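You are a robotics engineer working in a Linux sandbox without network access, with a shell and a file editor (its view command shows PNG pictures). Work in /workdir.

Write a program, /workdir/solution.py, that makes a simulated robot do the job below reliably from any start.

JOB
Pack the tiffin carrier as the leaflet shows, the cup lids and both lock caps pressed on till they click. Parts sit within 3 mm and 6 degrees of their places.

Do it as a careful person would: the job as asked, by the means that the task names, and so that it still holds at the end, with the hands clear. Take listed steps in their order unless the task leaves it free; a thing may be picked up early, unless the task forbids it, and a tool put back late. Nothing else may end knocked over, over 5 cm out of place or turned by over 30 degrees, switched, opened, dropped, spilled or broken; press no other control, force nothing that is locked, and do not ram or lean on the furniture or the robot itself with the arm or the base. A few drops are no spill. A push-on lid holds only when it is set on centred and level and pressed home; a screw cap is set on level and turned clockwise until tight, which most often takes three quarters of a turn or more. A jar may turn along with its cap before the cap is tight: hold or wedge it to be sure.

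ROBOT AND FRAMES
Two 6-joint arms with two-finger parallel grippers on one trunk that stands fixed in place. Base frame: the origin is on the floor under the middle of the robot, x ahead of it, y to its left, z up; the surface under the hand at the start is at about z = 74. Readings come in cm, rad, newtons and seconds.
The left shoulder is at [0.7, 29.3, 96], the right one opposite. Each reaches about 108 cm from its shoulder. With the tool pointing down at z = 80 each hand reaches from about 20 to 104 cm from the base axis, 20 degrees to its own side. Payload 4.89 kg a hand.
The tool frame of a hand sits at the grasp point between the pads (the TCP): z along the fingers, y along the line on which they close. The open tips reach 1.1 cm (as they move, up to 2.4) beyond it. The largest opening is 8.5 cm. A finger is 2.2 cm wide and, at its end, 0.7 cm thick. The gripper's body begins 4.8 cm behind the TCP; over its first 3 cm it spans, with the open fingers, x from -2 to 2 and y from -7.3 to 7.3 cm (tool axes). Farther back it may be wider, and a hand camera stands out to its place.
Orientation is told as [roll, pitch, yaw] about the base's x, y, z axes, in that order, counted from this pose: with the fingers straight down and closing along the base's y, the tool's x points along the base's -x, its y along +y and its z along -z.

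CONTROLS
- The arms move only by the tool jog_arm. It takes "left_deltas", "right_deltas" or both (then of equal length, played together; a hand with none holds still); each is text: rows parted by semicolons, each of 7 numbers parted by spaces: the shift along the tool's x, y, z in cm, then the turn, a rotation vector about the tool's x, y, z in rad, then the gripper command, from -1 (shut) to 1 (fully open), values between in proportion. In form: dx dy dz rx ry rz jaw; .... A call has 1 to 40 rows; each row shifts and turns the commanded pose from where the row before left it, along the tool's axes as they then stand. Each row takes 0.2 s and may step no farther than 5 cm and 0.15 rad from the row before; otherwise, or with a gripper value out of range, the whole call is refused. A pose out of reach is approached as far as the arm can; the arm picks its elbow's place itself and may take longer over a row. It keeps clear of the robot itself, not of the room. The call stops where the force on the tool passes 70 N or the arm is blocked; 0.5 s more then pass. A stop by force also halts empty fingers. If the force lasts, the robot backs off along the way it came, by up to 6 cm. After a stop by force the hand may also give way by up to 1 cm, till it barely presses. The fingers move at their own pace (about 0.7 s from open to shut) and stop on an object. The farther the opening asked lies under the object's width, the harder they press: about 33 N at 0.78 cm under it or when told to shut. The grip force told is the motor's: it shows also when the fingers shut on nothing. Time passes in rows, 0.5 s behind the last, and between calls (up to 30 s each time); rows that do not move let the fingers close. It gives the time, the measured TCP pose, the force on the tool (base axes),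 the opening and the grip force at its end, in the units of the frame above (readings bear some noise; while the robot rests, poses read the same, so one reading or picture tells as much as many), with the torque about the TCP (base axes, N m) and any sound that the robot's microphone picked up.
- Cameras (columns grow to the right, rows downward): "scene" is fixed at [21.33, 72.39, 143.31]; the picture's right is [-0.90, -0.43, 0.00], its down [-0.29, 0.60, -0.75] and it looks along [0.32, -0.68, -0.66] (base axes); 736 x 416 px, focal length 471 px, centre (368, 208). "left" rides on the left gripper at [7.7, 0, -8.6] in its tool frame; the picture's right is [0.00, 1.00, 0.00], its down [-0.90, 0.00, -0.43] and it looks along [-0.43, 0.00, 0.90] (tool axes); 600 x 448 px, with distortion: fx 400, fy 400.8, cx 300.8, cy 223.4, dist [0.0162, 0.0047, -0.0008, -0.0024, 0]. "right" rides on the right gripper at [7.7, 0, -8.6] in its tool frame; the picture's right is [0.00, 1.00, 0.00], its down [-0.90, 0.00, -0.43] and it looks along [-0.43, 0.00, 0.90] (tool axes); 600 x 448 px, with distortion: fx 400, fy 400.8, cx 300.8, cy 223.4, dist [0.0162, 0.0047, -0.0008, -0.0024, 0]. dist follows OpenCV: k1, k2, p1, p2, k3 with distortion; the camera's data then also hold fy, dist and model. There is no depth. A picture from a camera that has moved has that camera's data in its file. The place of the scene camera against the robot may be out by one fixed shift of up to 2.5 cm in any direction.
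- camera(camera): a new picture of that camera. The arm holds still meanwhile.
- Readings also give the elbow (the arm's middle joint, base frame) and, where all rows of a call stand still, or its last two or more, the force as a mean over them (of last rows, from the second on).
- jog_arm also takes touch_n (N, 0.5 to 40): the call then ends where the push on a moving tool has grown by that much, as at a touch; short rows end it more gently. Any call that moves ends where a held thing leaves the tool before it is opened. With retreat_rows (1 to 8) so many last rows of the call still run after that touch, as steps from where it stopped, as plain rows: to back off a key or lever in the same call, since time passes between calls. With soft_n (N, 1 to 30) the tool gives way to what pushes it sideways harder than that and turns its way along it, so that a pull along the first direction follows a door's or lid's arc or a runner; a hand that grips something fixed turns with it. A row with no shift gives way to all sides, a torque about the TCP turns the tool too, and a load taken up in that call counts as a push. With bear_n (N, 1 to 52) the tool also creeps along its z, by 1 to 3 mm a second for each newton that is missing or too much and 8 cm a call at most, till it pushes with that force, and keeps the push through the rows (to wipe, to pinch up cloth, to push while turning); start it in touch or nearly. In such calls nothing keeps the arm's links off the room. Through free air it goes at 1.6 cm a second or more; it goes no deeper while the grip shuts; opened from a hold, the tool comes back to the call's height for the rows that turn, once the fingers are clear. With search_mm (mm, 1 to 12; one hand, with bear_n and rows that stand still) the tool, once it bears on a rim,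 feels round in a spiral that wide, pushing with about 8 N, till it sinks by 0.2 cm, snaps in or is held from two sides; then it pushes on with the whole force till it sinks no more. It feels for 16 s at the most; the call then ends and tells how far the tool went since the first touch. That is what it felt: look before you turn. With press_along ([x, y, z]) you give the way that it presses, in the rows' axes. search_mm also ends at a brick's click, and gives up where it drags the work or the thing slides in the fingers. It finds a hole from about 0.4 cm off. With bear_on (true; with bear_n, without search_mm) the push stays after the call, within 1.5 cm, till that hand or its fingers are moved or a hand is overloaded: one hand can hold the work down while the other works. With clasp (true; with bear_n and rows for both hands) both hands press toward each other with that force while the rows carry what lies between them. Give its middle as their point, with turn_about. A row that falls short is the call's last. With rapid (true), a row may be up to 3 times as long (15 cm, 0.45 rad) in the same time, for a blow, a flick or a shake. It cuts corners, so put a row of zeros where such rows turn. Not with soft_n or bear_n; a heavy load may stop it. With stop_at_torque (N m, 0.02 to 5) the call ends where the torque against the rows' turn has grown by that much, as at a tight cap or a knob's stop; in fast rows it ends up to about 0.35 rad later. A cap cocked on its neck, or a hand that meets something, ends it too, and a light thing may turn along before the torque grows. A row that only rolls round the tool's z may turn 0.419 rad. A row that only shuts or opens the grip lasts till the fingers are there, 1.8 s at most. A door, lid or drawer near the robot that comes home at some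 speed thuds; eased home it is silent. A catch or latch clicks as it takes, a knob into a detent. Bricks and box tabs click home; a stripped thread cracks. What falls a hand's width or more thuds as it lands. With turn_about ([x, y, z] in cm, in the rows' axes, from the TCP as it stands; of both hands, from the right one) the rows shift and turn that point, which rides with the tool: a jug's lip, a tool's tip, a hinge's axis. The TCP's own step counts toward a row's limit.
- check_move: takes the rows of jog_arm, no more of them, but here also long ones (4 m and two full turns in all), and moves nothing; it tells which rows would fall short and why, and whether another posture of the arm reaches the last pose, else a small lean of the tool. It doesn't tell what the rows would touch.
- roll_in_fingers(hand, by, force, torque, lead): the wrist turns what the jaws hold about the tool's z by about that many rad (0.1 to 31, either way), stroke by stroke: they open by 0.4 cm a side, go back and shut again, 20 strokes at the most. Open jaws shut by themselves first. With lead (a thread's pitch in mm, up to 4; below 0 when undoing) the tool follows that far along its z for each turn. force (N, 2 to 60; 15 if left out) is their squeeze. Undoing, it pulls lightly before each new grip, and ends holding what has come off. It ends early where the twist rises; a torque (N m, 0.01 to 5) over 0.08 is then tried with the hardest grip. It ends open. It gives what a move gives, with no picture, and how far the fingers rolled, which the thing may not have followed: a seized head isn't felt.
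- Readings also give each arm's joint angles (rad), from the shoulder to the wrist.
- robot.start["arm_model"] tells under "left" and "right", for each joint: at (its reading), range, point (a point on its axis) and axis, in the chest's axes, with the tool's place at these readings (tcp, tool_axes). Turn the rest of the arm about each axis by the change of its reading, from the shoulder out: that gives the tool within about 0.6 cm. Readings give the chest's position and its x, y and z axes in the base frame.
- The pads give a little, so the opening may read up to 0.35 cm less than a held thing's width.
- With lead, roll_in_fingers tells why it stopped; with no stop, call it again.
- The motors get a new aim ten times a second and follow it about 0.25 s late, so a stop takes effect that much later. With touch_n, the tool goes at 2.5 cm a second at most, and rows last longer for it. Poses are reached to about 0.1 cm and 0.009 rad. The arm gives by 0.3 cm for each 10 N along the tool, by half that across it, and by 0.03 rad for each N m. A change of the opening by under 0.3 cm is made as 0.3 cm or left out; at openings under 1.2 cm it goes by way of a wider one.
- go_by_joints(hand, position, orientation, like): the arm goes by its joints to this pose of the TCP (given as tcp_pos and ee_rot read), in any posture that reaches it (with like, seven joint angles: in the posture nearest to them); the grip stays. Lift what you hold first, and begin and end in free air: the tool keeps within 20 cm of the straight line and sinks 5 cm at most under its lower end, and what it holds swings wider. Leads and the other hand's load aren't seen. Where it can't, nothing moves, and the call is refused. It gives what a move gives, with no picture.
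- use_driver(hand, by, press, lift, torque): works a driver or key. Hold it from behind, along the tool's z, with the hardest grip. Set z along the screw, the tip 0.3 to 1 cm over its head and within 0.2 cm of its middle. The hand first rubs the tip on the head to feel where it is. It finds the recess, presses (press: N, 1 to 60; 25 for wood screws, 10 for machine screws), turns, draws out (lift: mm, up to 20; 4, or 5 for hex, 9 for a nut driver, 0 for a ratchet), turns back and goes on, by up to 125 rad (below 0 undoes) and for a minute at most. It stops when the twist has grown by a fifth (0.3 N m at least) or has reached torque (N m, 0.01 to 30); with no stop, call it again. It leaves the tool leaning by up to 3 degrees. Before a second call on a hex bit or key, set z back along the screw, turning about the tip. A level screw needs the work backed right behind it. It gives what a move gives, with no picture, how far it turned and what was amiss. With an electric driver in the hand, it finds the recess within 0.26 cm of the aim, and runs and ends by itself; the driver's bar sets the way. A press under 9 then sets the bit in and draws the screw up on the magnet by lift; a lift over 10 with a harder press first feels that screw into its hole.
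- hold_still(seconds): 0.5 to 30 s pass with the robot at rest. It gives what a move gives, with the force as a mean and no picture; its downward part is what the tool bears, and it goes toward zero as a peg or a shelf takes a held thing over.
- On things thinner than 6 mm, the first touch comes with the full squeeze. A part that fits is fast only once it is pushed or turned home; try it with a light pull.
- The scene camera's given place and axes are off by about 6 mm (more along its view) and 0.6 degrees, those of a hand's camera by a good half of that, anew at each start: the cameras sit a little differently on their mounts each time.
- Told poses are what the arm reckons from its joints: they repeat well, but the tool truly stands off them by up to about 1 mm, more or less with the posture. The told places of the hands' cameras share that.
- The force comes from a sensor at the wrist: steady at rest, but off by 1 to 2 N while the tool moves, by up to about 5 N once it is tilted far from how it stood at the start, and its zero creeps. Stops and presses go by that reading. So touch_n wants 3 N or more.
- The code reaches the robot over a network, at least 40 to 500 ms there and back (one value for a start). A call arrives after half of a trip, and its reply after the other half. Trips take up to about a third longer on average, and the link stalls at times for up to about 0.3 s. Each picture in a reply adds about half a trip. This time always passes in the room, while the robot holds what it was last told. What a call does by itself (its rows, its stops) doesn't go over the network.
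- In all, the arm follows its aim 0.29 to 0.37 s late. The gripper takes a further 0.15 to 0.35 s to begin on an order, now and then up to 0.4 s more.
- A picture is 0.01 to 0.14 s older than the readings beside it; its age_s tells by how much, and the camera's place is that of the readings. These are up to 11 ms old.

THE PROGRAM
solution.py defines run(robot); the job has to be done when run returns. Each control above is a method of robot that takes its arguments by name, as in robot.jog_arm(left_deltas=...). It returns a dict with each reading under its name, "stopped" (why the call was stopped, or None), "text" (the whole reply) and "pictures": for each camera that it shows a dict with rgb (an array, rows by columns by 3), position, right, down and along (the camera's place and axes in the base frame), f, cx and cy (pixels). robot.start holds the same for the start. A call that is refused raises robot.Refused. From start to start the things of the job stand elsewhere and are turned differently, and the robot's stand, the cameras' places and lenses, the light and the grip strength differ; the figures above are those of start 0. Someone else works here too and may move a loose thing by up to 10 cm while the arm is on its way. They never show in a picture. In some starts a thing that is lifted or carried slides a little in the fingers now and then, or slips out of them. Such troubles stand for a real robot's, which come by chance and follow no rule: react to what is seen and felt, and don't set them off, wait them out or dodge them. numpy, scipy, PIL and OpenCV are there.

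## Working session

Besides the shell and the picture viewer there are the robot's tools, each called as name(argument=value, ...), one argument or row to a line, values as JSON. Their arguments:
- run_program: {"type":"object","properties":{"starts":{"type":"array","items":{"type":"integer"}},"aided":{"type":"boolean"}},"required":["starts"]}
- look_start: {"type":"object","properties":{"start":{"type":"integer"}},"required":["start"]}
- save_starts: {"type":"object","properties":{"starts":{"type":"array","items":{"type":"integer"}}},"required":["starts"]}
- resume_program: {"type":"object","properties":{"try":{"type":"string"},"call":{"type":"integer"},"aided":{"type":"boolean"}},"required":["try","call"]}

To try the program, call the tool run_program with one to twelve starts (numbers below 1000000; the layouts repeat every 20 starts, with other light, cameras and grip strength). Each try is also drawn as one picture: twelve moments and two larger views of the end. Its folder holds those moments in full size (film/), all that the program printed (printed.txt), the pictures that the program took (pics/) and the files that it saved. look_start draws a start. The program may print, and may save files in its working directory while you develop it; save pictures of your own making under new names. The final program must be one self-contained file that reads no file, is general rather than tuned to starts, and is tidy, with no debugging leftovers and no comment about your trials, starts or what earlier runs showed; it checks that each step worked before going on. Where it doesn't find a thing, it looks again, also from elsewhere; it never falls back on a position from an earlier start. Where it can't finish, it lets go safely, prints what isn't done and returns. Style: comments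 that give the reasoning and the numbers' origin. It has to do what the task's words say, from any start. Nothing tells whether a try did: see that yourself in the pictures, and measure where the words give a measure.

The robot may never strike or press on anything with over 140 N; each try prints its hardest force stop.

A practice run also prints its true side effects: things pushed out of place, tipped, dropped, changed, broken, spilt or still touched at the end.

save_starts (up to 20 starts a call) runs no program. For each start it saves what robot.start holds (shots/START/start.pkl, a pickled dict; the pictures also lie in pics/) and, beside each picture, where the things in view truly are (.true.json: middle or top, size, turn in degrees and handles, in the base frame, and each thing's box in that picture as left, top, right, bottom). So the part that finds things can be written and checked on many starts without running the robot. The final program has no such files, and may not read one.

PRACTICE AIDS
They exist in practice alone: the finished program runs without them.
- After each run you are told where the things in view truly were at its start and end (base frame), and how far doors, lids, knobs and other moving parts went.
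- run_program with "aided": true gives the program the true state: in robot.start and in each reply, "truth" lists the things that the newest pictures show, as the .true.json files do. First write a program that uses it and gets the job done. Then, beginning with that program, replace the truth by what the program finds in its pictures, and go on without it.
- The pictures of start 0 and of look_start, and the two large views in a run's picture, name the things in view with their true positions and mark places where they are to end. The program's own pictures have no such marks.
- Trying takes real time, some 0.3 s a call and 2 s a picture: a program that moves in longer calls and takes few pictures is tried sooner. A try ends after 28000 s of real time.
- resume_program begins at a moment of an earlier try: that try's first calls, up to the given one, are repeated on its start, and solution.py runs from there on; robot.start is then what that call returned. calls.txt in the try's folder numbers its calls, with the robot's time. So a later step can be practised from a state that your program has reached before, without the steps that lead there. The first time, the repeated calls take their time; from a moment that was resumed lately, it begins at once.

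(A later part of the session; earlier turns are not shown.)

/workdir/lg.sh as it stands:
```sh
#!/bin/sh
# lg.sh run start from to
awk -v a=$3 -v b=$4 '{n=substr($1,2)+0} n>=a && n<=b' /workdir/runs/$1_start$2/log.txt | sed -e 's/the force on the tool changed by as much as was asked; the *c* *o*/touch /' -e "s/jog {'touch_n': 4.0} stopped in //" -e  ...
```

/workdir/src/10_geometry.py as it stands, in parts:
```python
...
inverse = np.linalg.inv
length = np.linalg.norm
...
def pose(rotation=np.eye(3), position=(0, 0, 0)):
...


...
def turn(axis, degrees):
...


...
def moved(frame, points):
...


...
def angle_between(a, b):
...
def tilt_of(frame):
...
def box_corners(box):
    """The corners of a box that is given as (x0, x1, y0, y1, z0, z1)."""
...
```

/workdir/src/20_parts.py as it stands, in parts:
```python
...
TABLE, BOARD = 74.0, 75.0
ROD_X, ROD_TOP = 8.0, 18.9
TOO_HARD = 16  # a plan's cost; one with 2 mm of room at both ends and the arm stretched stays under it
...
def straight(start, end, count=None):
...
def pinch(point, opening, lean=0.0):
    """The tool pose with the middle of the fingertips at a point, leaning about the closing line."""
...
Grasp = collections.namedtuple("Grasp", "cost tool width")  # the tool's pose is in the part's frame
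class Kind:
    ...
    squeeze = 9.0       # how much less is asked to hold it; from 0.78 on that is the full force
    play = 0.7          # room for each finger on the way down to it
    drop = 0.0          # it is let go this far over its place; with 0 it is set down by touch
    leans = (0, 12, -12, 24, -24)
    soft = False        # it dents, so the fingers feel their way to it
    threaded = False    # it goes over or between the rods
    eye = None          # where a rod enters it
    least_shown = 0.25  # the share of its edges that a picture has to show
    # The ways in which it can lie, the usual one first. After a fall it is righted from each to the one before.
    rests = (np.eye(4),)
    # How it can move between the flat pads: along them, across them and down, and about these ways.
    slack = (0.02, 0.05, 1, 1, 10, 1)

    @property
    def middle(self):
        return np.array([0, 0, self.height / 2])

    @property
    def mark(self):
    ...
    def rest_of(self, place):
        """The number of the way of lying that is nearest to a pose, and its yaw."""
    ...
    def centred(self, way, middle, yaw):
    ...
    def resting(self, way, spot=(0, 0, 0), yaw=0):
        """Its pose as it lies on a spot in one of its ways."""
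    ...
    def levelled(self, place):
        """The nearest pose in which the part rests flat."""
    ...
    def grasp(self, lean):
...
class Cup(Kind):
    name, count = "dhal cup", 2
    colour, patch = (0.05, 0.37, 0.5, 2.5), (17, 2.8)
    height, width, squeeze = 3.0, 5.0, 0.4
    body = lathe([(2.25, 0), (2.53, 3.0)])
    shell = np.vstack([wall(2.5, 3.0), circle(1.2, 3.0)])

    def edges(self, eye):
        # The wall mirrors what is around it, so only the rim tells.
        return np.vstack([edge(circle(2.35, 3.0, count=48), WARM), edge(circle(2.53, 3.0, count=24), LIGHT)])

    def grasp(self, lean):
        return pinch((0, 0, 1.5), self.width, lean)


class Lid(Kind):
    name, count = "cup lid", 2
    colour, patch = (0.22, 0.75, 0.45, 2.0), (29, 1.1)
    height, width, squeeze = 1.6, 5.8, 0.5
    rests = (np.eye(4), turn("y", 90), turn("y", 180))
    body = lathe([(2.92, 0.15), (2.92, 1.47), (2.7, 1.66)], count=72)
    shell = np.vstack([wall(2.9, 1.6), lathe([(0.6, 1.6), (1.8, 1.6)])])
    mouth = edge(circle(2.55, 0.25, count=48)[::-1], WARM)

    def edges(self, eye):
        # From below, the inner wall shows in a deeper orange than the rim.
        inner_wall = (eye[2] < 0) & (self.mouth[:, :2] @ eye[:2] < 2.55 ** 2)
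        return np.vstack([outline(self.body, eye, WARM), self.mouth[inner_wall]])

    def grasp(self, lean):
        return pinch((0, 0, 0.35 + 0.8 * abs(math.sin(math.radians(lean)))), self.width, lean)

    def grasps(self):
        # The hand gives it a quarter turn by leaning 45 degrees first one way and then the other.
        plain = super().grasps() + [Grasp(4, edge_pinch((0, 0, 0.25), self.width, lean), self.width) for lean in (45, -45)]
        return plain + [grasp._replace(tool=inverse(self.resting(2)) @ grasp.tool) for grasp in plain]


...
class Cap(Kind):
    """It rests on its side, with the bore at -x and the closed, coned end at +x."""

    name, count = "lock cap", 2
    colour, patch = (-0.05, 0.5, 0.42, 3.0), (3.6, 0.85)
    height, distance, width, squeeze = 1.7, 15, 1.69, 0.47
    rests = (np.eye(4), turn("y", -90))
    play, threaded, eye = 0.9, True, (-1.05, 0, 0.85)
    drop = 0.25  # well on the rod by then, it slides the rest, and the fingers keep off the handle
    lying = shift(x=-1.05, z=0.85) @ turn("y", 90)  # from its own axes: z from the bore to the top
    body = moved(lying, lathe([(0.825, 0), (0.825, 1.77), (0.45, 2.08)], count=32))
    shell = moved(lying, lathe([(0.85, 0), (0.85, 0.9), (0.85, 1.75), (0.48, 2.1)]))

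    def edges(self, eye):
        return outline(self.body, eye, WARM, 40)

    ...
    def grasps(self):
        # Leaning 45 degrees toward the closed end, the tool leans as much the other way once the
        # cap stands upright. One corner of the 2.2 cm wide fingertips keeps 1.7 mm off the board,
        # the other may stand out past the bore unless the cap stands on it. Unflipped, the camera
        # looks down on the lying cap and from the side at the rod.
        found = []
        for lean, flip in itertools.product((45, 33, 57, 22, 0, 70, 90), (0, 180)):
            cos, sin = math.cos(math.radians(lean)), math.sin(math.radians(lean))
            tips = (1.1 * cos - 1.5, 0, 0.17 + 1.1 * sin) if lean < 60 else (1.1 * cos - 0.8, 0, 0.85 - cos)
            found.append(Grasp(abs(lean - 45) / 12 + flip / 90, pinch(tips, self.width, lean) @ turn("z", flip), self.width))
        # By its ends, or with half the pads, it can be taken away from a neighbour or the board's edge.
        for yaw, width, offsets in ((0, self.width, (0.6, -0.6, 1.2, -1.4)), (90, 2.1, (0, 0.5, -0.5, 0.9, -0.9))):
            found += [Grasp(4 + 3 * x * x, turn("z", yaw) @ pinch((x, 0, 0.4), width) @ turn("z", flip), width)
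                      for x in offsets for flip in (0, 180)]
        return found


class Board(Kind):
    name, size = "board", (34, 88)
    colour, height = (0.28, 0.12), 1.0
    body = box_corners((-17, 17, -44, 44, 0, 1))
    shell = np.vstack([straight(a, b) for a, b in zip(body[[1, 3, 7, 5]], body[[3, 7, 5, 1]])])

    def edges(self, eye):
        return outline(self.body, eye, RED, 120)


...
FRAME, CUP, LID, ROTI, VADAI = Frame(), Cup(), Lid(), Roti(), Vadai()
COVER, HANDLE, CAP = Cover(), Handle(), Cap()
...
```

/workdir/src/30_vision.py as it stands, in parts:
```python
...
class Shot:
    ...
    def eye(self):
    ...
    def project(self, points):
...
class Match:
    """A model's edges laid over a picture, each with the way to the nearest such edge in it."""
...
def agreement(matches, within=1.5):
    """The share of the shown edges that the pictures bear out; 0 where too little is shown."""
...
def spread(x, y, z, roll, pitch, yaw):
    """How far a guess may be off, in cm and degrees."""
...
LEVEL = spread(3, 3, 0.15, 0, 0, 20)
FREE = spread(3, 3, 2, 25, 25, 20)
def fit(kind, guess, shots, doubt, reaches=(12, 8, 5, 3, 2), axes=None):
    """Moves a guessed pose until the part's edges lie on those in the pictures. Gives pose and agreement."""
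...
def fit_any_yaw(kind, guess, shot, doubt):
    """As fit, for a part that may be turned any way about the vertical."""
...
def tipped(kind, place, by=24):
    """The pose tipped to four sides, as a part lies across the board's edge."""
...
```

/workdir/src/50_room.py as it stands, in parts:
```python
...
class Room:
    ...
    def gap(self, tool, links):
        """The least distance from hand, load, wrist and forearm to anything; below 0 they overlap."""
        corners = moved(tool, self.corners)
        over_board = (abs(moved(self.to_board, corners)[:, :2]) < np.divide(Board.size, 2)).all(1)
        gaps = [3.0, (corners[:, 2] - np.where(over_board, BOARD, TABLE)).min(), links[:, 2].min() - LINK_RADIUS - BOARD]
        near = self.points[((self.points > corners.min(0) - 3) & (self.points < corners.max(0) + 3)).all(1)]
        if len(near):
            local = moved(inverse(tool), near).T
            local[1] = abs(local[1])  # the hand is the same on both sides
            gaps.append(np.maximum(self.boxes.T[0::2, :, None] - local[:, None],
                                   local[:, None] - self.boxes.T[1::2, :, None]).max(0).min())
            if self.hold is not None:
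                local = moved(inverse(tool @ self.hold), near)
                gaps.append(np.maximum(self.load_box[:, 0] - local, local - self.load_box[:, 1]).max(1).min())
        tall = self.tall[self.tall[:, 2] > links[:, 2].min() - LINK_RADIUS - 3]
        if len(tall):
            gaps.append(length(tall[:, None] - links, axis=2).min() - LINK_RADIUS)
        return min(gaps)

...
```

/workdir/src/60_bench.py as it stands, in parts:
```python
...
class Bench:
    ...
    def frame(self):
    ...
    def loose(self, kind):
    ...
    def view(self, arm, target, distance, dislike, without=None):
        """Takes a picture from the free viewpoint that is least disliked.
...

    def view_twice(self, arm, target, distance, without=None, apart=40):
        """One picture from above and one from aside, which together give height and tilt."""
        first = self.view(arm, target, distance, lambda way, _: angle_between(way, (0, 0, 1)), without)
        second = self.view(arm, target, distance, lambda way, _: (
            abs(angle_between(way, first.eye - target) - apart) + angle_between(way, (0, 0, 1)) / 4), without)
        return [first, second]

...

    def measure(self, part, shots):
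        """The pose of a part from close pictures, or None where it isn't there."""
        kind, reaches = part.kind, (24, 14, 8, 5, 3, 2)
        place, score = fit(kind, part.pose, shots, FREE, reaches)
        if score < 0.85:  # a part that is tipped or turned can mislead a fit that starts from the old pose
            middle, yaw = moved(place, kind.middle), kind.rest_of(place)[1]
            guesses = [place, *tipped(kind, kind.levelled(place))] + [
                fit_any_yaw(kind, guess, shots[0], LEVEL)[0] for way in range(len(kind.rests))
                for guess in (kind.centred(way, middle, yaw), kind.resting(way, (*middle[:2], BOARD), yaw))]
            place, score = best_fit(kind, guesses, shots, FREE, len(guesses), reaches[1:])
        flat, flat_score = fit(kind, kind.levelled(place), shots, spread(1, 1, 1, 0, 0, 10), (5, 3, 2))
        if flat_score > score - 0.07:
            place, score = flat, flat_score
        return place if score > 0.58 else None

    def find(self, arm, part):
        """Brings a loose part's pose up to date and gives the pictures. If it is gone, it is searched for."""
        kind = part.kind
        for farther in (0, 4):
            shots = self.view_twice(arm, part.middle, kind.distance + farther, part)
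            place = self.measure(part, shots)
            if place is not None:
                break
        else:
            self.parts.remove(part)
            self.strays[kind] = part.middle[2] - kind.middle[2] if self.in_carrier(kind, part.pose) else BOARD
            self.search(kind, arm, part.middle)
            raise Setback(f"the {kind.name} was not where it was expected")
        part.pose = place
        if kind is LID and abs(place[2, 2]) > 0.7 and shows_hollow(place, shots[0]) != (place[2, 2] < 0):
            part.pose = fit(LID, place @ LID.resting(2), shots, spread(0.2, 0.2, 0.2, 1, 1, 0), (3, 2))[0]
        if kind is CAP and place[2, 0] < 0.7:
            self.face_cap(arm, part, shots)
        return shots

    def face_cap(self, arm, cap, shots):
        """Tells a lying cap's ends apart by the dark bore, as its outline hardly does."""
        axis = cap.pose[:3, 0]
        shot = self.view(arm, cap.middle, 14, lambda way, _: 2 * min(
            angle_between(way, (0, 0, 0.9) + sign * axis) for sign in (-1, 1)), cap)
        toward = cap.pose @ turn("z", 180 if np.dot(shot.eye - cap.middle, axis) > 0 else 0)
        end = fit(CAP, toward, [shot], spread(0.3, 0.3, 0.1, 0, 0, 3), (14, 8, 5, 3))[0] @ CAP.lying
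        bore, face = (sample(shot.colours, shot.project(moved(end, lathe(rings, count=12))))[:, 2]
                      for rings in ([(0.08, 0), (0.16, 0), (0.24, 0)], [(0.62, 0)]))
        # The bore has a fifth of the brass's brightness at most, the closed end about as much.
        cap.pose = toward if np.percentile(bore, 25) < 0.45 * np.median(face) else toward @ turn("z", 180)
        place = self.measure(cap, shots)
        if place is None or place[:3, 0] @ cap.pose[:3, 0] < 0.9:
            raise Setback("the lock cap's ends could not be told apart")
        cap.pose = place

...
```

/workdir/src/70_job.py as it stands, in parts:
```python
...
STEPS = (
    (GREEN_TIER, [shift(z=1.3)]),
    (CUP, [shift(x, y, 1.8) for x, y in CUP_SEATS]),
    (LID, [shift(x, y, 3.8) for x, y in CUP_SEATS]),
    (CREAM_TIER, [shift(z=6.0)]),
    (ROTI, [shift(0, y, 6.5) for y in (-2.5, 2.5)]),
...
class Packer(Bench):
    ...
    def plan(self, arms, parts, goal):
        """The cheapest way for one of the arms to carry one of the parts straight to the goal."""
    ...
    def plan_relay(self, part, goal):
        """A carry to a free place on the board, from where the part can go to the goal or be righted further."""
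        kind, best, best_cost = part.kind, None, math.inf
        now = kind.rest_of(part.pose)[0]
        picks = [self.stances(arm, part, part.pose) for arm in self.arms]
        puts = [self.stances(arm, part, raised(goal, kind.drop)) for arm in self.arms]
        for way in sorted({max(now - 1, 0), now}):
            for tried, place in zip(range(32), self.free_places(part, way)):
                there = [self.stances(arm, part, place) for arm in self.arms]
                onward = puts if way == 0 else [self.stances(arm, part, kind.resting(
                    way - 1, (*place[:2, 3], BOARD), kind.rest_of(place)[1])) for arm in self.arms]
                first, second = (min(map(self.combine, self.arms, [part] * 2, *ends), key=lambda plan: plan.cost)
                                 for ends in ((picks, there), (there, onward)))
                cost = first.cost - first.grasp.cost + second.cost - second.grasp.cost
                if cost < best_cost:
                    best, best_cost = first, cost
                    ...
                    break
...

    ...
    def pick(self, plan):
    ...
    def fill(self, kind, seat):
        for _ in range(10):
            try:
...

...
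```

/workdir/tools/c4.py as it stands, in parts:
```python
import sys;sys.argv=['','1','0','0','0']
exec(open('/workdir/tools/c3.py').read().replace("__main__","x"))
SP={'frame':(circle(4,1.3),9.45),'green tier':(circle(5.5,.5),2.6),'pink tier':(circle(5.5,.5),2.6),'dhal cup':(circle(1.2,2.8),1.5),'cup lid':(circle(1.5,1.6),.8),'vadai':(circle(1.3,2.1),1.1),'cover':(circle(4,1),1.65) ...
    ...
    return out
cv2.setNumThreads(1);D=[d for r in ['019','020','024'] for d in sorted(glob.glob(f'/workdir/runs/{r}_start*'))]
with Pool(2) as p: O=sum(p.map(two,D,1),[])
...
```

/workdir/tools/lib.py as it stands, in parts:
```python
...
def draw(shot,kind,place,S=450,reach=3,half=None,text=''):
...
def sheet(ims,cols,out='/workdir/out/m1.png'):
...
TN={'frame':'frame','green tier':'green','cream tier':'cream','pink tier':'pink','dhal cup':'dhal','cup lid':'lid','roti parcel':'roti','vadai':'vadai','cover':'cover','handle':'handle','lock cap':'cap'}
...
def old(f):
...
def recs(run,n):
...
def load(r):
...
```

View /workdir/out/m1.png

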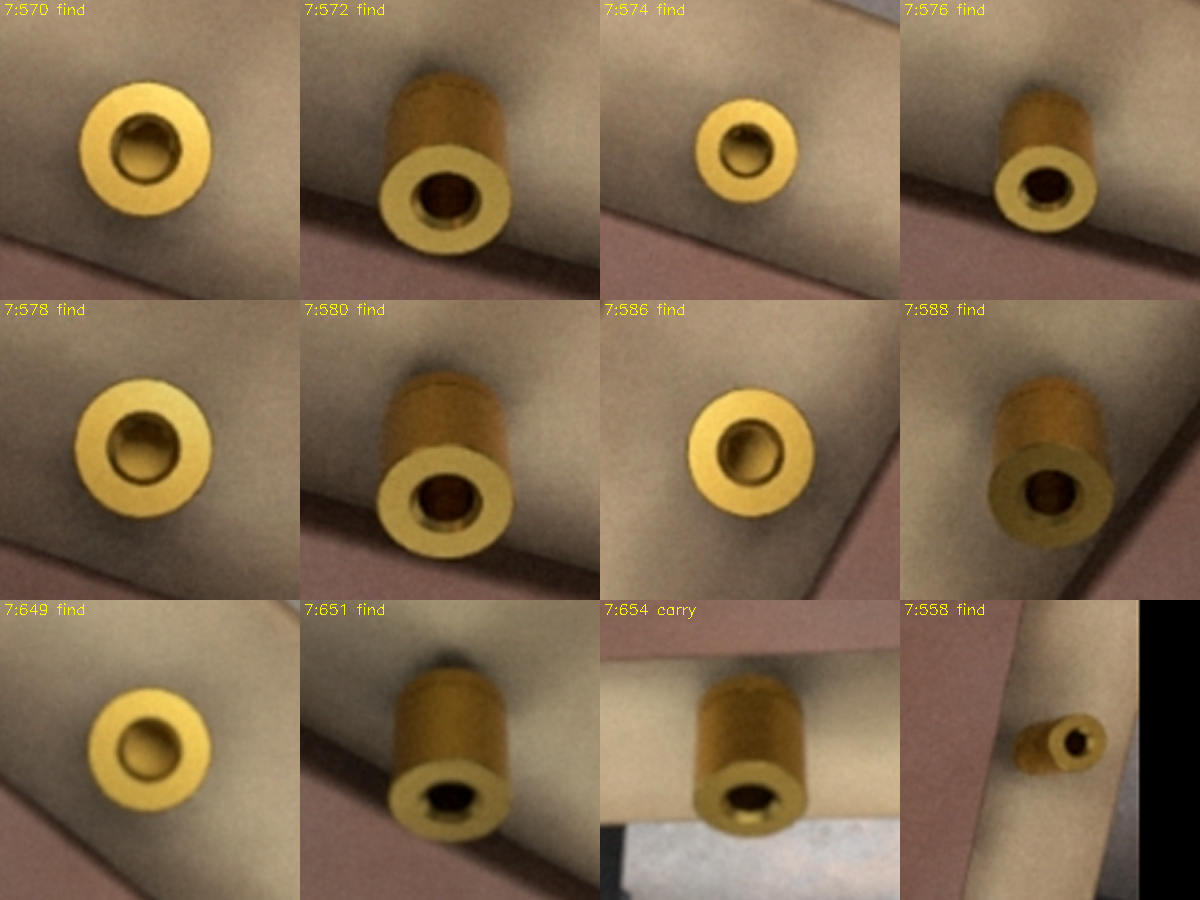

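```bash
cd /workdir; export OMP_NUM_THREADS=1 OPENBLAS_NUM_THREADS=1
python - <<'E'
def sub(p,*pairs):
    s=open(p).read()
    for a,b in pairs:
        assert s.count(a)==1,(p,a,s.count(a))
        s=s.replace(a,b)
    open(p,'w').write(s)
sub('src/20_parts.py',
("""    # The ways in which it can lie, the usual one first. After a fall it is righted from each to the one before.
    rests = (np.eye(4),)
""","""    rests = (np.eye(4),)  # the ways in which it can lie, the usual one first
    righted = (0, 0, 1)   # for each of them, the way into which one carry brings it
"""),
("""    rests = (np.eye(4), turn("y", -90))
""","""    rests, righted = (np.eye(4), turn("y", -90), turn("y", 90)), (0, 0, 0)
"""),
("""        # By its ends, or with half the pads,""","""        # Standing on its closed end, it is first laid down, with the same lean the other way.
        found += [Grasp(4 + abs(lean + 45) / 12 + 8 * (0.1 - x), pinch((x, 0, 0.17 - 1.1 * math.sin(math.radians(lean))), self.width, lean)
                        @ turn("z", flip), self.width) for lean in (-45, -57, -33) for x in (0.1, -0.25) for flip in (0, 180)]
        # By its ends, or with half the pads,"""),
("""    height, width, squeeze = 3.0, 5.0, 0.4
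""","""    height, width, squeeze = 3.0, 5.0, 0.4
    slack = (0.02, 0.05, 1, 0, 0, 1)
"""),
("""    height, width, squeeze = 1.6, 5.8, 0.5
""","""    height, width, squeeze = 1.6, 5.8, 0.5
    slack = (0.02, 0.05, 1, 0, 0, 1)
"""),
("""    shell = np.vstack([straight(a, b) for a, b in zip(body[[1, 3, 7, 5]], body[[3, 7, 5, 1]])])
""","""    bounds = box_corners((-17.2, 17.2, -44.2, 44.2, 0, 1))  # pictures place its edges to 2 mm
    shell = np.vstack([straight(a, b) for a, b in zip(bounds[[1, 3, 7, 5]], bounds[[3, 7, 5, 1]])])
"""))
sub('src/50_room.py',("< np.divide(Board.size, 2)).all(1)","< Board.bounds[-1, :2]).all(1)"))
sub('src/60_bench.py',
("""        if kind is CAP and place[2, 0] < 0.7:
""","""        if kind is CAP and (place[2, 0] < 0.7 or part.middle[2] < BOARD + ROD_TOP - 1.5):  # unless it is on a rod
"""),
('''        """Tells a lying cap's ends apart by the dark bore, as its outline hardly does."""
        axis = cap.pose[:3, 0]
        shot = self.view(arm, cap.middle, 14, lambda way, _: 2 * min(
            angle_between(way, (0, 0, 0.9) + sign * axis) for sign in (-1, 1)), cap)
''','''        """Tells a cap's ends apart, as its outline hardly does: seen from 42 degrees aside, the bore is dark."""
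        axis = cap.pose[:3, 0]
        shot = self.view(arm, cap.middle, 14, lambda way, _: angle_between(way, (0, 0, 1)) + 3 * min(
            abs(angle_between(way, sign * axis) - 42) for sign in (-1, 1)), cap)
'''),
("""        if flat_score > score - 0.07:
""","""        if flat_score > score - (0.15 if kind is VADAI else 0.07):  # a round outline hardly tells a tilt
"""))
sub('src/70_job.py',
("sorted({max(now - 1, 0), now})","sorted({kind.righted[now], now})"),
("""                    way - 1, (*place[:2, 3], BOARD)""","""                    kind.righted[way], (*place[:2, 3], BOARD)"""),
("for _ in range(10):","for _ in range(16):"))
E
cat tools/t19.py; ./lg.sh 024 11 0 2000 150 | grep -n "lock cap" | head -60
```

```text
exec(open('/workdir/tools/t_plan.py').read().split("if __name__")[0])
for n in [int(a) for a in sys.argv[1:]]:
  for kind,way in ((LID,2),(LID,1),(ROTI,2),(HANDLE,1),(CAP,1)):
    b=bench_of(n);t0=time.time()
    for k,seats in STEPS:
        if k is kind: break
        for seat in seats:
            if b.loose(k): p=b.loose(k)[0];p.pose=b.frame.pose@seat;p.seat=seat;b.packed.append(p)
    part=b.loose(kind)[0];goal=b.frame.pose@seats[0]
    spots=list(itertools.islice(b.free_places(part,way),400));part.pose=spots[(37*n)%len(spots)];o=f'{n} {kind.name} {way} at {part.pose[:2,3]}:'
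    for i in range(4):
        t1=time.time();p=b.plan(b.arms,[part],goal)
        if p.cost<=TOO_HARD: o+=f' direct {p.arm.side[0]}{p.cost:.1f}';break
        try: r=b.plan_relay(part,goal)
        except Setback: o+=' FAIL';break
        part.pose=r.put.tool@inverse(r.grasp.tool);o+=f' relay {r.arm.side[0]}{r.cost:.1f}->way{kind.rest_of(part.pose)[0]} lean {angle_between(r.pick.tool[:3,2],(0,0,-1)):.0f},{angle_between(r.put.tool[:3,2],(0,0,-1)):.0f} ({time.time()-t1:.0f}s)'
        if kind is ROTI: part.pose=kind.resting(0,(*part.middle[:2],75),kind.rest_of(part.pose)[1])
    print(o,flush=True)
202:[526 1338s] ATTEMPT lock cap [-7.15 0. 18.65]
203:[530 1352s] measure lock cap [48.12 -14.1 74.94] sc 0.95 tilt 0 
204:[532 1356s] measure lock cap [48.12 -14.1 74.94] sc 0.95 tilt 0 
209:[541 1398s] ! pick the fingers met something on their way to the lock cap
210:[541 1398s] ! carry the fingers met something on their way to the lock cap
211:[541 1398s] ! attempt the fingers met something on their way to the lock cap
212:[541 1398s] ATTEMPT lock cap [-7.15 0. 18.65]
213:[546 1419s] measure lock cap [48.08 -14.06 74.95] sc 0.92 tilt 0 
214:[548 1422s] measure lock cap [48.08 -14.06 74.95] sc 0.92 tilt 0 
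219:[556 1458s] ! pick the fingers met something on their way to the lock cap
220:[556 1458s] ! carry the fingers met something on their way to the lock cap
221:[556 1458s] ! attempt the fingers met something on their way to the lock cap
222:[556 1458s] ATTEMPT lock cap [-7.15 0. 18.65]
223:[560 1468s] measure lock cap [48.09 -14.07 74.96] sc 0.91 tilt 0 
224:[562 1472s] measure lock cap [48.09 -14.07 74.96] sc 0.91 tilt 0 
229:[571 1519s] ! pick the fingers met something on their way to the lock cap
230:[571 1519s] ! carry the fingers met something on their way to the lock cap
231:[571 1519s] ! attempt the fingers met something on their way to the lock cap
232:[571 1519s] ATTEMPT lock cap [-7.15 0. 18.65]
233:[576 1539s] measure lock cap [48.1 -14.05 74.93] sc 0.93 tilt 0 
234:[578 1543s] measure lock cap [48.1 -14.05 74.93] sc 0.93 tilt 0 
239:[586 1576s] ! pick the fingers met something on their way to the lock cap
240:[586 1576s] ! carry the fingers met something on their way to the lock cap
241:[586 1576s] ! attempt the fingers met something on their way to the lock cap
242:[586 1576s] ATTEMPT lock cap [-7.15 0. 18.65]
243:[590 1587s] measure lock cap [48.11 -14.07 74.89] sc 0.95 tilt 0 
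244:[592 1592s] measure lock cap [48.11 -14.07 74.89] sc 0.95 tilt 0 
249:[601 1647s] ! pick the fingers met something on their way to the lock cap
250:[601 1647s] ! carry the fingers met something on their way to the lock cap
251:[601 1647s] ! attempt the fingers met something on their way to the lock cap
252:[601 1647s] ATTEMPT lock cap [-7.15 0. 18.65]
253:[606 1667s] measure lock cap [48.11 -14.07 74.89] sc 0.93 tilt 0 
254:[608 1671s] measure lock cap [48.11 -14.07 74.89] sc 0.93 tilt 0 
260:[616 1705s] ! put_down the lock cap slipped out of the fingers
261:[623 1725s] measure lock cap None
262:[627 1738s] measure lock cap None
263:[627 1738s] search lock cap
264:[631 1747s] ! carry the lock cap was not where it was expected
265:[631 1747s] ! attempt the lock cap was not where it was expected
266:[631 1747s] ATTEMPT lock cap [-7.15 0. 18.65]
267:[635 1766s] measure lock cap [62.26 -19.09 76.18] sc 0.79 tilt 0 
268:[637 1769s] measure lock cap [62.24 -19.18 75.9] sc 0.93 tilt 0 
269:[637 1769s] ATTEMPT lock cap [-7.15 0. 18.65]
272:[645 1801s] measure lock cap [62.24 -19.19 75.88] sc 0.94 tilt 0 
273:[647 1804s] measure lock cap [62.24 -19.19 75.88] sc 0.94 tilt 0 
276:[654 1829s] ! pick the lock cap slipped out of the fingers
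277:[661 1848s] measure lock cap [62.03 -18.91 75.82] sc 0.96 tilt 12 
278:[663 1852s] measure lock cap [62.03 -18.91 75.83] sc 0.96 tilt 9 
279:[663 1852s] ! carry the lock cap slipped out of the fingers
280:[663 1852s] ! attempt the lock cap slipped out of the fingers
281:[663 1852s] ATTEMPT lock cap [-7.15 0. 18.65]
282:[667 1872s] measure lock cap [61.99 -18.94 75.85] sc 0.92 tilt 0 
283:[669 1875s] measure lock cap [61.99 -18.94 75.85] sc 0.92 tilt 0 
284:[669 1875s] ATTEMPT lock cap [-7.15 0. 18.65]
287:[677 1907s] measure lock cap [62.02 -18.94 75.84] sc 0.89 tilt 0 
288:[679 1910s] measure lock cap [62.02 -18.94 75.83] sc 0.89 tilt 0 
296:[701 1975s] measure lock cap [69.5 -12.27 93.82] sc 0.89 tilt 90 
304:[711 1999s] ATTEMPT lock cap [8.85 0. 18.65]
305:[716 2024s] measure lock cap [56.99 1.43 75.92] sc 0.87 tilt 0 
306:[718 2028s] measure lock cap [56.99 1.43 75.91] sc 0.87 tilt 0 
```

```bash
cd /workdir; export OMP_NUM_THREADS=1 OPENBLAS_NUM_THREADS=1
cat > tools/k2.py <<'E'
exec(open('/workdir/tools/lib.py').read())
R=recs('024',7);at=lambda n:load([r for r in R if r['n']==n][0])
for a,b_ in ((570,572),(574,576),(578,580),(586,588),(649,651)):
    s=[at(a),at(b_)];b=s[0].bench;cap=b.loose(CAP)[0];P=b.measure(cap,s)
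    print(a,cap.middle,None if P is None else (moved(P,CAP.middle),CAP.rest_of(P)[0],agreement([Match(x,CAP,P,3) for x in s])))
    if P is not None:
        cap.pose=P;b.view=lambda *a:s[1]
        try: b.face_cap(s[0].arm,cap,s);print('  faced',cap.middle,CAP.rest_of(cap.pose)[0],agreement([Match(x,CAP,cap.pose,3) for x in s]))
        except Setback as e: print(e)
def chain(b,part,seat):
    kind=part.kind;goal=b.frame.pose@seat;o=''
    for i in range(4):
        t1=time.time();p=b.plan(b.arms,[part],goal)
        if p.cost<=TOO_HARD: o+=f' direct {p.arm.side[0]}{p.cost:.1f} g{p.key[2]}';break
        try: r=b.plan_relay(part,goal)
        except Setback: o+=' FAIL';break
        part.pose=r.put.tool@inverse(r.grasp.tool);o+=f' relay {r.arm.side[0]}{r.cost:.1f} g{r.key[2]} pick {r.pick.cost:.1f}/{r.pick.opening:.2f}->way{kind.rest_of(part.pose)[0]} lean {angle_between(r.pick.tool[:3,2],(0,0,-1)):.0f},{angle_between(r.put.tool[:3,2],(0,0,-1)):.0f} ({time.time()-t1:.0f}s)'
    print(o)
chain(b,cap,STEPS[-1][1][1])
R=recs('024',11);s=load([r for r in R if r['n']>=544][0]);b=s.bench;cap=min(b.loose(CAP),key=lambda p:length(p.middle[:2]-(48,-14)));print(moved(inverse(b.board.pose),cap.middle),(inverse(b.board.pose)@cap.pose)[:3,0]);chain(b,cap,STEPS[-1][1][0])
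E
python tools/k2.py; ./lg.sh 024 11 526 620 170 | grep -E "carry (l|r)|left [0-9]|touch"
```

```text
570 [ 53.98 -19.35  74.93] None
574 [ 53.98 -19.35  74.93] (array([ 54.19, -19.28,  74.21]), 2, np.float64(0.583510883253585))
  faced [ 53.65 -19.47  75.37] 2 0.8907865347281815
578 [ 54.19 -19.28  74.55] (array([ 53.68, -19.48,  75.65]), 1, np.float64(0.8015109198623481))
  faced [ 53.67 -19.48  75.33] 2 0.8129216938613316
586 [ 53.68 -19.48  75.65] (array([ 53.67, -19.4 ,  75.49]), 1, np.float64(0.8402442564820122))
the lock cap's ends could not be told apart
649 [ 53.74 -19.41  75.39] (array([ 53.65, -19.44,  75.37]), 1, np.float64(0.8099001954586227))
  faced [ 53.61 -19.44  75.06] 2 0.8148597365167373
 relay r8.4 g19 pick 0.1/3.49->way0 lean 26,57 (11s) direct r4.3 g0
[-18.6   -9.65   0.94] [ 0.71  0.7  -0.  ]
 relay l14.8 g33 pick 4.5/2.59->way0 lean 0,0 (18s) direct r4.1 g0
[532 1356s] carry left cost 11.3 g6.4 pick 4.4/3.00 put 0.5/3.90 lean 0,0 to [54.57 -1.51 75.]
[538 1393s] row 18 (left: touch tcp [47.64, -13.46, 77.39] F [-0.2, -0.2, -0.3] w 2.99
[538 1393s] left 0.52
[548 1422s] carry right cost 11.1 g5.1 pick 5.3/2.19 put 0.7/3.49 lean 0,0 to [54.57 -1.51 75.]
[553 1453s] row 18 (right: touch tcp [47.76, -14.42, 77.26] F [-0.6, -1.1, 1.3] w 2.2
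[553 1453s] left 0.46
[562 1472s] carry left cost 11.4 g5.1 pick 5.6/2.19 put 0.7/3.49 lean 0,0 to [54.57 -1.51 75.]
[568 1514s] row 19 (left: touch tcp [47.85, -14.45, 77.38] F [-1.5, -0.2, 0.0] w 2.2
[568 1514s] left 0.44
[578 1543s] carry right cost 11.9 g6.4 pick 4.9/3.00 put 0.5/3.90 lean 0,0 to [54.57 -1.51 75.]
[583 1571s] row 17 (right: touch tcp [47.56, -13.35, 77.32] F [-0.9, -0.8, 1.2] w 2.99
[583 1571s] left 0.52
[592 1592s] carry left cost 12.4 g5.1 pick 6.2/2.19 put 1.1/3.49 lean 0,0 to [54.57 -1.51 75.]
[598 1642s] row 17 (left: touch tcp [47.85, -14.52, 77.38] F [-1.5, -0.6, -0.2] w 2.2
[598 1642s] left 0.53
[608 1671s] carry right cost 12.8 g9.9 pick 2.2/3.49 put 0.7/3.49 lean 0,0 to [54.57 -1.51 75.]
```

```bash
cd /workdir; export OMP_NUM_THREADS=1 OPENBLAS_NUM_THREADS=1
python - <<'E'
def sub(p,*pairs):
    s=open(p).read()
    for a,b in pairs:
        assert s.count(a)==1,(p,a,s.count(a))
        s=s.replace(a,b)
    open(p,'w').write(s)
sub('src/60_bench.py',
('''    def measure(self, part, shots):
        """The pose of a part from close pictures, or None where it isn't there."""
''','''    def measure(self, part, shots, any_way=True):
        """The pose of a part from close pictures, or None where it isn't there."""
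'''),
("        if score < 0.85:  # a part","        if any_way and score < 0.85:  # a part"),
("""        place = self.measure(cap, shots)
        if place is None or place[:3, 0] @ cap.pose[:3, 0] < 0.9:
""","""        place = self.measure(cap, shots, any_way=False)
        if place is None:
"""))
E
cat >> tools/k2.py <<'E'
E
sed -i 's/^def chain/IM=[]\ndef chain/' tools/k2.py
cat > tools/k3.py <<'E'
exec(open('/workdir/tools/lib.py').read())
R=recs('024',7);at=lambda n:load([r for r in R if r['n']==n][0]);ims=[]
for a,b_ in ((570,572),(574,576),(586,588),(649,651)):
    s=[at(a),at(b_)];b=s[0].bench;cap=b.loose(CAP)[0];P=b.measure(cap,s)
    if P is not None:
        cap.pose=P;b.view=lambda *a:s[1];b.face_cap(s[0].arm,cap,s);print('  faced',cap.middle,CAP.rest_of(cap.pose)[0],agreement([Match(x,CAP,cap.pose,3) for x in s]))
    ims+=[draw(x,CAP,cap.pose,300,half=60) for x in s]
sheet(ims,4)
E
python tools/k3.py
```

```text
  faced [ 53.65 -19.47  75.37] 2 0.8907865347281815
  faced [ 53.74 -19.49  74.99] 2 0.8009101675124708
  faced [ 53.63 -19.44  75.05] 2 0.7555049917905001
```

View /workdir/out/m1.png

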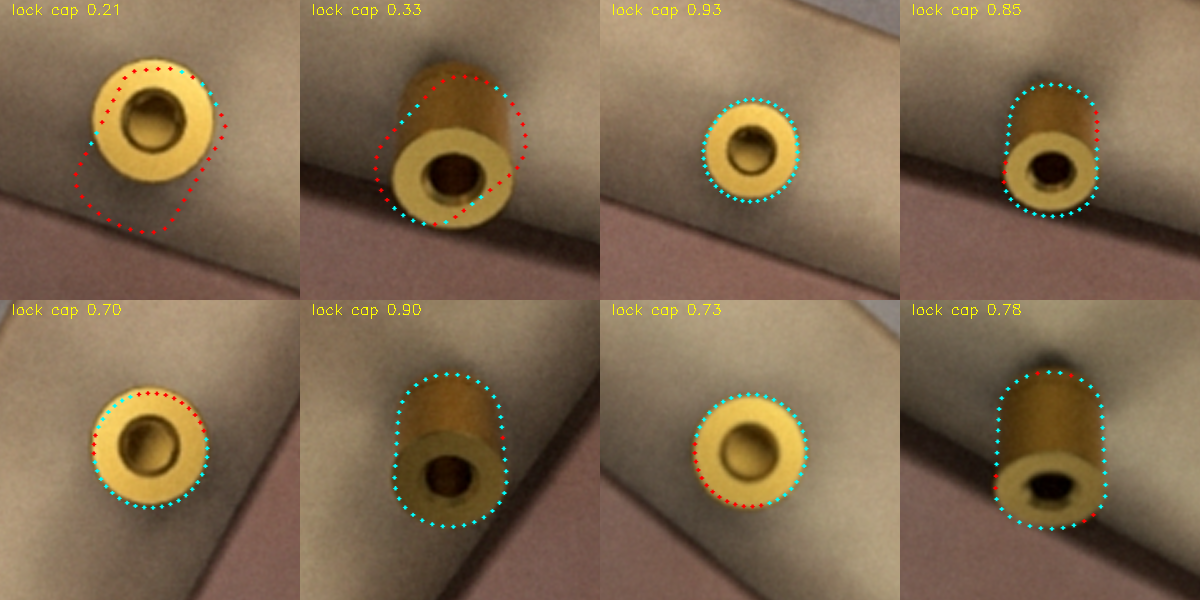

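```bash
cd /workdir; export OMP_NUM_THREADS=1 OPENBLAS_NUM_THREADS=1
cat > tools/k4.py <<'E'
exec(open('/workdir/tools/lib.py').read())
R=recs('024',7);at=lambda n:load([r for r in R if r['n']==n][0]);ims=[]
for a,b_ in ((570,572),(574,576)):
    shots=[at(a),at(b_)];b=shots[0].bench;part=b.loose(CAP)[0];kind=CAP;reaches=(24, 14, 8, 5, 3, 2)
    place, score = fit(kind, part.pose, shots, FREE, reaches);middle, yaw = moved(place, kind.middle), kind.rest_of(place)[1];print(part.middle,middle,score)
    for way in range(3):
        for g in (kind.centred(way, middle, yaw), kind.resting(way, (*middle[:2], BOARD), yaw)):
            g1,s1=fit_any_yaw(kind,g,shots[0],LEVEL);g2,s2=fit(kind,g1,shots,FREE,reaches[1:]);g3,s3=fit(kind,g1,shots,spread(3,3,2,0,0,20),reaches)
            print(way,moved(g,kind.middle),moved(g1,kind.middle),'%.2f'%s1,moved(g2,kind.middle),'%.2f'%s2,moved(g3,kind.middle),'%.2f'%s3)
E
python tools/k4.py
```

```text
[ 53.98 -19.35  74.93] [ 54.3  -19.09  73.92] 0.29534949561350893
0 [ 54.3  -19.09  73.92] [ 54.48 -19.38  73.92] 0.36 [ 54.37 -19.28  74.02] 0.46 [ 54.37 -19.29  74.21] 0.42
0 [ 54.3  -19.09  75.85] [ 54.3  -19.14  75.8 ] 0.36 [ 54.4  -19.23  75.26] 0.31 [ 54.31 -19.39  75.83] 0.30
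1 [ 54.3  -19.09  73.92] [ 54.09 -19.24  73.91] 0.29 [ 54.24 -19.24  73.96] 0.47 [ 53.76 -19.42  75.25] 0.81
1 [ 54.3  -19.09  76.05] [ 54.2  -19.15  76.04] 0.24 [ 54.37 -19.31  74.92] 0.29 [ 53.7  -19.5   75.66] 0.71
2 [ 54.3  -19.09  73.92] [ 54.11 -19.24  73.91] 0.29 [ 54.24 -19.26  73.78] 0.49 [ 53.79 -19.44  74.91] 0.77
2 [ 54.3  -19.09  76.03] [ 54.23 -19.16  76.03] 0.20 [ 54.52 -19.14  76.07] 0.20 [ 54.3  -19.36  76.65] 0.19
[ 53.98 -19.35  74.93] [ 54.36 -19.21  74.16] 0.3545296785437341
0 [ 54.36 -19.21  74.16] [ 54.38 -19.25  74.18] 0.29 [ 54.39 -19.26  74.17] 0.44 [ 54.3  -19.29  74.33] 0.44
0 [ 54.36 -19.21  75.85] [ 54.38 -19.37  75.84] 0.37 [ 53.96 -19.33  74.78] 0.43 [ 54.01 -19.37  75.24] 0.55
1 [ 54.36 -19.21  74.16] [ 54.11 -19.3   74.15] 0.32 [ 54.23 -19.27  73.98] 0.52 [ 53.69 -19.47  75.72] 0.77
1 [ 54.36 -19.21  76.05] [ 54.23 -19.37  76.04] 0.24 [ 54.4  -19.24  74.93] 0.43 [ 53.68 -19.45  75.72] 0.78
2 [ 54.36 -19.21  74.16] [ 54.11 -19.37  74.15] 0.31 [ 54.27 -19.26  73.9 ] 0.54 [ 53.68 -19.47  75.39] 0.78
2 [ 54.36 -19.21  76.03] [ 54.2  -19.33  76.03] 0.24 [ 54.83 -18.96  75.48] 0.14 [ 53.68 -19.47  75.39] 0.78
```

```bash
cd /workdir; export OMP_NUM_THREADS=1 OPENBLAS_NUM_THREADS=1
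cat > tools/r1.py <<'E'
# regression of measure() on all recorded find pairs.  r1.py out.pkl [old.pkl] -- runs...
exec(open('/workdir/tools/lib.py').read())
from multiprocessing import Pool
def pairs(R):
    i=0
    while i<len(R)-1:
        if R[i]['where'][-3:-1]==['find','view_twice'] and R[i+1]['where'][-3:-1]==['find','view_twice']: yield R[i],R[i+1];i+=2
        else: i+=1
def target(s):
    b=s.bench;P=[p for p in b.parts if p.seat is None]
    return min(P,key=lambda p:length(s.project(p.middle[None])[0]-(300.8,191.3))+3*abs(length(p.middle-s.eye)-p.kind.distance-3))
def one(d):
    run,n=os.path.basename(d).split('_start');n=int(n);out={}
    for r1,r2 in pairs(recs(run,n)):
        if not r2['file']: continue
        s=[load(r1),load(r2)];p=target(s[0]);t0=time.time();P=s[0].bench.measure(p,s);k=p.kind
        T=[t for t in r1['truth']+r2['truth'] if TN[k.name] in t['name']];m=p.middle if P is None else moved(P,k.middle)
        t=min(T,key=lambda t:length(m-t['centre'])) if T else None
        out[run,n,r1['n']]=dict(kind=k.name,P=P,m=m,sc=0 if P is None else agreement([Match(x,k,P,3) for x in s]),t=t,dt=time.time()-t0,way=None if P is None else k.rest_of(P)[0])
    return out
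def show(v): return 'None' if v['P'] is None else f"{v['m']} sc {v['sc']:.2f} tilt {tilt_of(v['P']):.0f}"
if __name__=='__main__':
    cv2.setNumThreads(1);a=sys.argv[1:];i=a.index('--');D=[d for r in a[i+1:] for d in sorted(glob.glob(f'/workdir/runs/{r}_start*' if '_' not in r else f'/workdir/runs/{r}'))]
    with Pool(2) as p: O={k:v for o in p.map(one,D,1) for k,v in o.items()}
    pickle.dump(O,open('/workdir/out/'+a[0],'wb'));print(len(O),'None',sum(v['P'] is None for v in O.values()),'time %.2f max %.1f'%(np.mean([v['dt'] for v in O.values()]),max(v['dt'] for v in O.values())))
    if i>1:
        Q=pickle.load(open('/workdir/out/'+a[1],'rb'))
        for k,v in O.items():
            q=Q.get(k)
            if q and ((v['P'] is None)!=(q['P'] is None) or v['P'] is not None and (length(v['m']-q['m'])>.15 or abs(tilt_of(v['P'])-tilt_of(q['P']))>6)):
                print(k,v['kind'],show(q),'->',show(v),'true',v['t'] and (np.round(v['t']['centre'],2),v['t']['tilt']))
E
time python tools/r1.py r1a.pkl -- 020 023 024
python - <<'E'
p='src/60_bench.py';s=open(p).read()
a="""            guesses = [place, *tipped(kind, kind.levelled(place))] + [
                fit_any_yaw(kind, guess, shots[0], LEVEL)[0] for way in range(len(kind.rests))
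                for guess in (kind.centred(way, middle, yaw), kind.resting(way, (*middle[:2], BOARD), yaw))]
"""
b="""            guesses = [place, *tipped(kind, kind.levelled(place))] + [
                fit_any_yaw(kind, guess, shots[0], LEVEL)[0] for way in range(len(kind.rests))
                for guess in (fit(kind, kind.centred(way, middle, yaw), shots, spread(3, 3, 2, 0, 0, 0), reaches[:3])[0],
                              kind.resting(way, (*middle[:2], BOARD), yaw))]
"""
assert a in s;open(p,'w').write(s.replace(a,b))
E
time python tools/r1.py r1b.pkl r1a.pkl -- 020 023 024
```

```text
1132 None 139 time 0.09 max 0.6
1132 None 131 time 0.10 max 0.6
('020', 12, 607) lock cap [ 47.04 -33.81  75.09] sc 0.72 tilt 0 -> [ 46.97 -33.88  74.88] sc 0.91 tilt 0 true None
('020', 2, 744) lock cap [90.42 -8.75 93.79] sc 0.83 tilt 90 -> [90.42 -8.74 93.47] sc 0.83 tilt 90 true None
('023', 0, 201) cup lid None -> [50.68 15.95 75.91] sc 0.83 tilt 180 true (array([50.7, 15.9, 75.8]), 180)
('023', 0, 257) cup lid [48.75 15.05 75.62] sc 0.71 tilt 180 -> [48.67 15.12 75.71] sc 0.89 tilt 162 true (array([48.7, 15.1, 75.6]), 162)
('023', 0, 395) cup lid None -> [57.88  5.29 76.97] sc 0.63 tilt 0 true (array([57.8,  5.1, 77.4]), 139)
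('023', 0, 426) cup lid None -> [57.08  6.6  76.5 ] sc 0.65 tilt 35 true (array([56.9,  6.1, 77.5]), 134)
('023', 0, 430) cup lid [56.57  5.69 77.45] sc 0.68 tilt 112 -> [57.16  6.46 76.39] sc 0.74 tilt 40 true (array([56.9,  6.1, 77.5]), 134)
('023', 0, 444) cup lid [56.69  5.84 77.87] sc 0.59 tilt 0 -> [56.64  5.77 77.7 ] sc 0.63 tilt 114 true (array([56.9,  6.1, 77.5]), 134)
('023', 1, 246) handle [58.81 -4.36 76.23] sc 0.61 tilt 72 -> None true (array([58.6, -4.5, 76.4]), 83)
('023', 1, 297) roti parcel [60.54 33.19 76.7 ] sc 0.64 tilt 66 -> None true (array([60.5, 33.2, 76.6]), 0)
('023', 1, 397) lock cap [ 45.72 -36.7   75.17] sc 0.73 tilt 0 -> [ 45.73 -36.7   75.15] sc 0.74 tilt 114 true None
('023', 10, 134) cup lid [49.82 11.85 75.23] sc 0.60 tilt 0 -> [49.77 12.03 76.  ] sc 0.83 tilt 180 true (array([49.8, 12. , 75.8]), 180)
('023', 6, 129) cup lid [66.   -9.71 75.11] sc 0.58 tilt 0 -> [65.74 -9.81 76.06] sc 0.90 tilt 180 true (array([65.7, -9.9, 75.8]), 180)
('023', 6, 173) cup lid None -> [ 67.02 -10.73  76.01] sc 0.92 tilt 180 true (array([ 67. , -10.8,  75.8]), 180)
('023', 6, 206) cup lid None -> [ 65.24 -10.14  76.03] sc 0.89 tilt 180 true (array([ 65.2, -10.2,  75.8]), 180)
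('023', 9, 198) cup lid None -> [60.03 -5.81 76.02] sc 0.87 tilt 180 true (array([60.1, -5.8, 75.8]), 180)
('023', 9, 202) cup lid None -> [60.01 -5.83 76.05] sc 0.84 tilt 180 true (array([60.1, -5.8, 75.8]), 180)
('023', 9, 517) cup lid None -> [63.57  6.62 76.05] sc 0.87 tilt 180 true (array([63.6,  6.7, 75.8]), 180)
('023', 9, 561) cup lid None -> [64.25  6.88 75.99] sc 0.86 tilt 180 true (array([64.3,  6.9, 75.8]), 180)
('023', 9, 565) cup lid None -> [64.23  6.6  75.16] sc 0.65 tilt 0 true (array([64.3,  6.9, 75.8]), 180)
('024', 29, 556) lock cap [67.88 13.41 93.38] sc 0.81 tilt 90 -> [67.88 13.41 93.71] sc 0.81 tilt 90 true None
('024', 7, 574) lock cap [ 54.19 -19.28  74.21] sc 0.58 tilt 90 -> [ 53.7  -19.47  75.69] sc 0.89 tilt 99 true None
('024', 7, 649) lock cap [ 53.65 -19.44  75.37] sc 0.81 tilt 83 -> [ 53.61 -19.44  75.06] sc 0.82 tilt 96 true (array([ 53.6, -19.4,  75. ]), 180)
('024', 7, 714) lock cap [ 54.21 -19.46  75.52] sc 0.84 tilt 90 -> [ 54.2  -19.46  75.2 ] sc 0.84 tilt 90 true (array([ 54.2, -19.5,  75. ]), 180)
real	1m25.669s
user	2m41.273s
sys	0m2.612s

real	1m29.350s
user	2m51.901s
sys	0m1.848s
```

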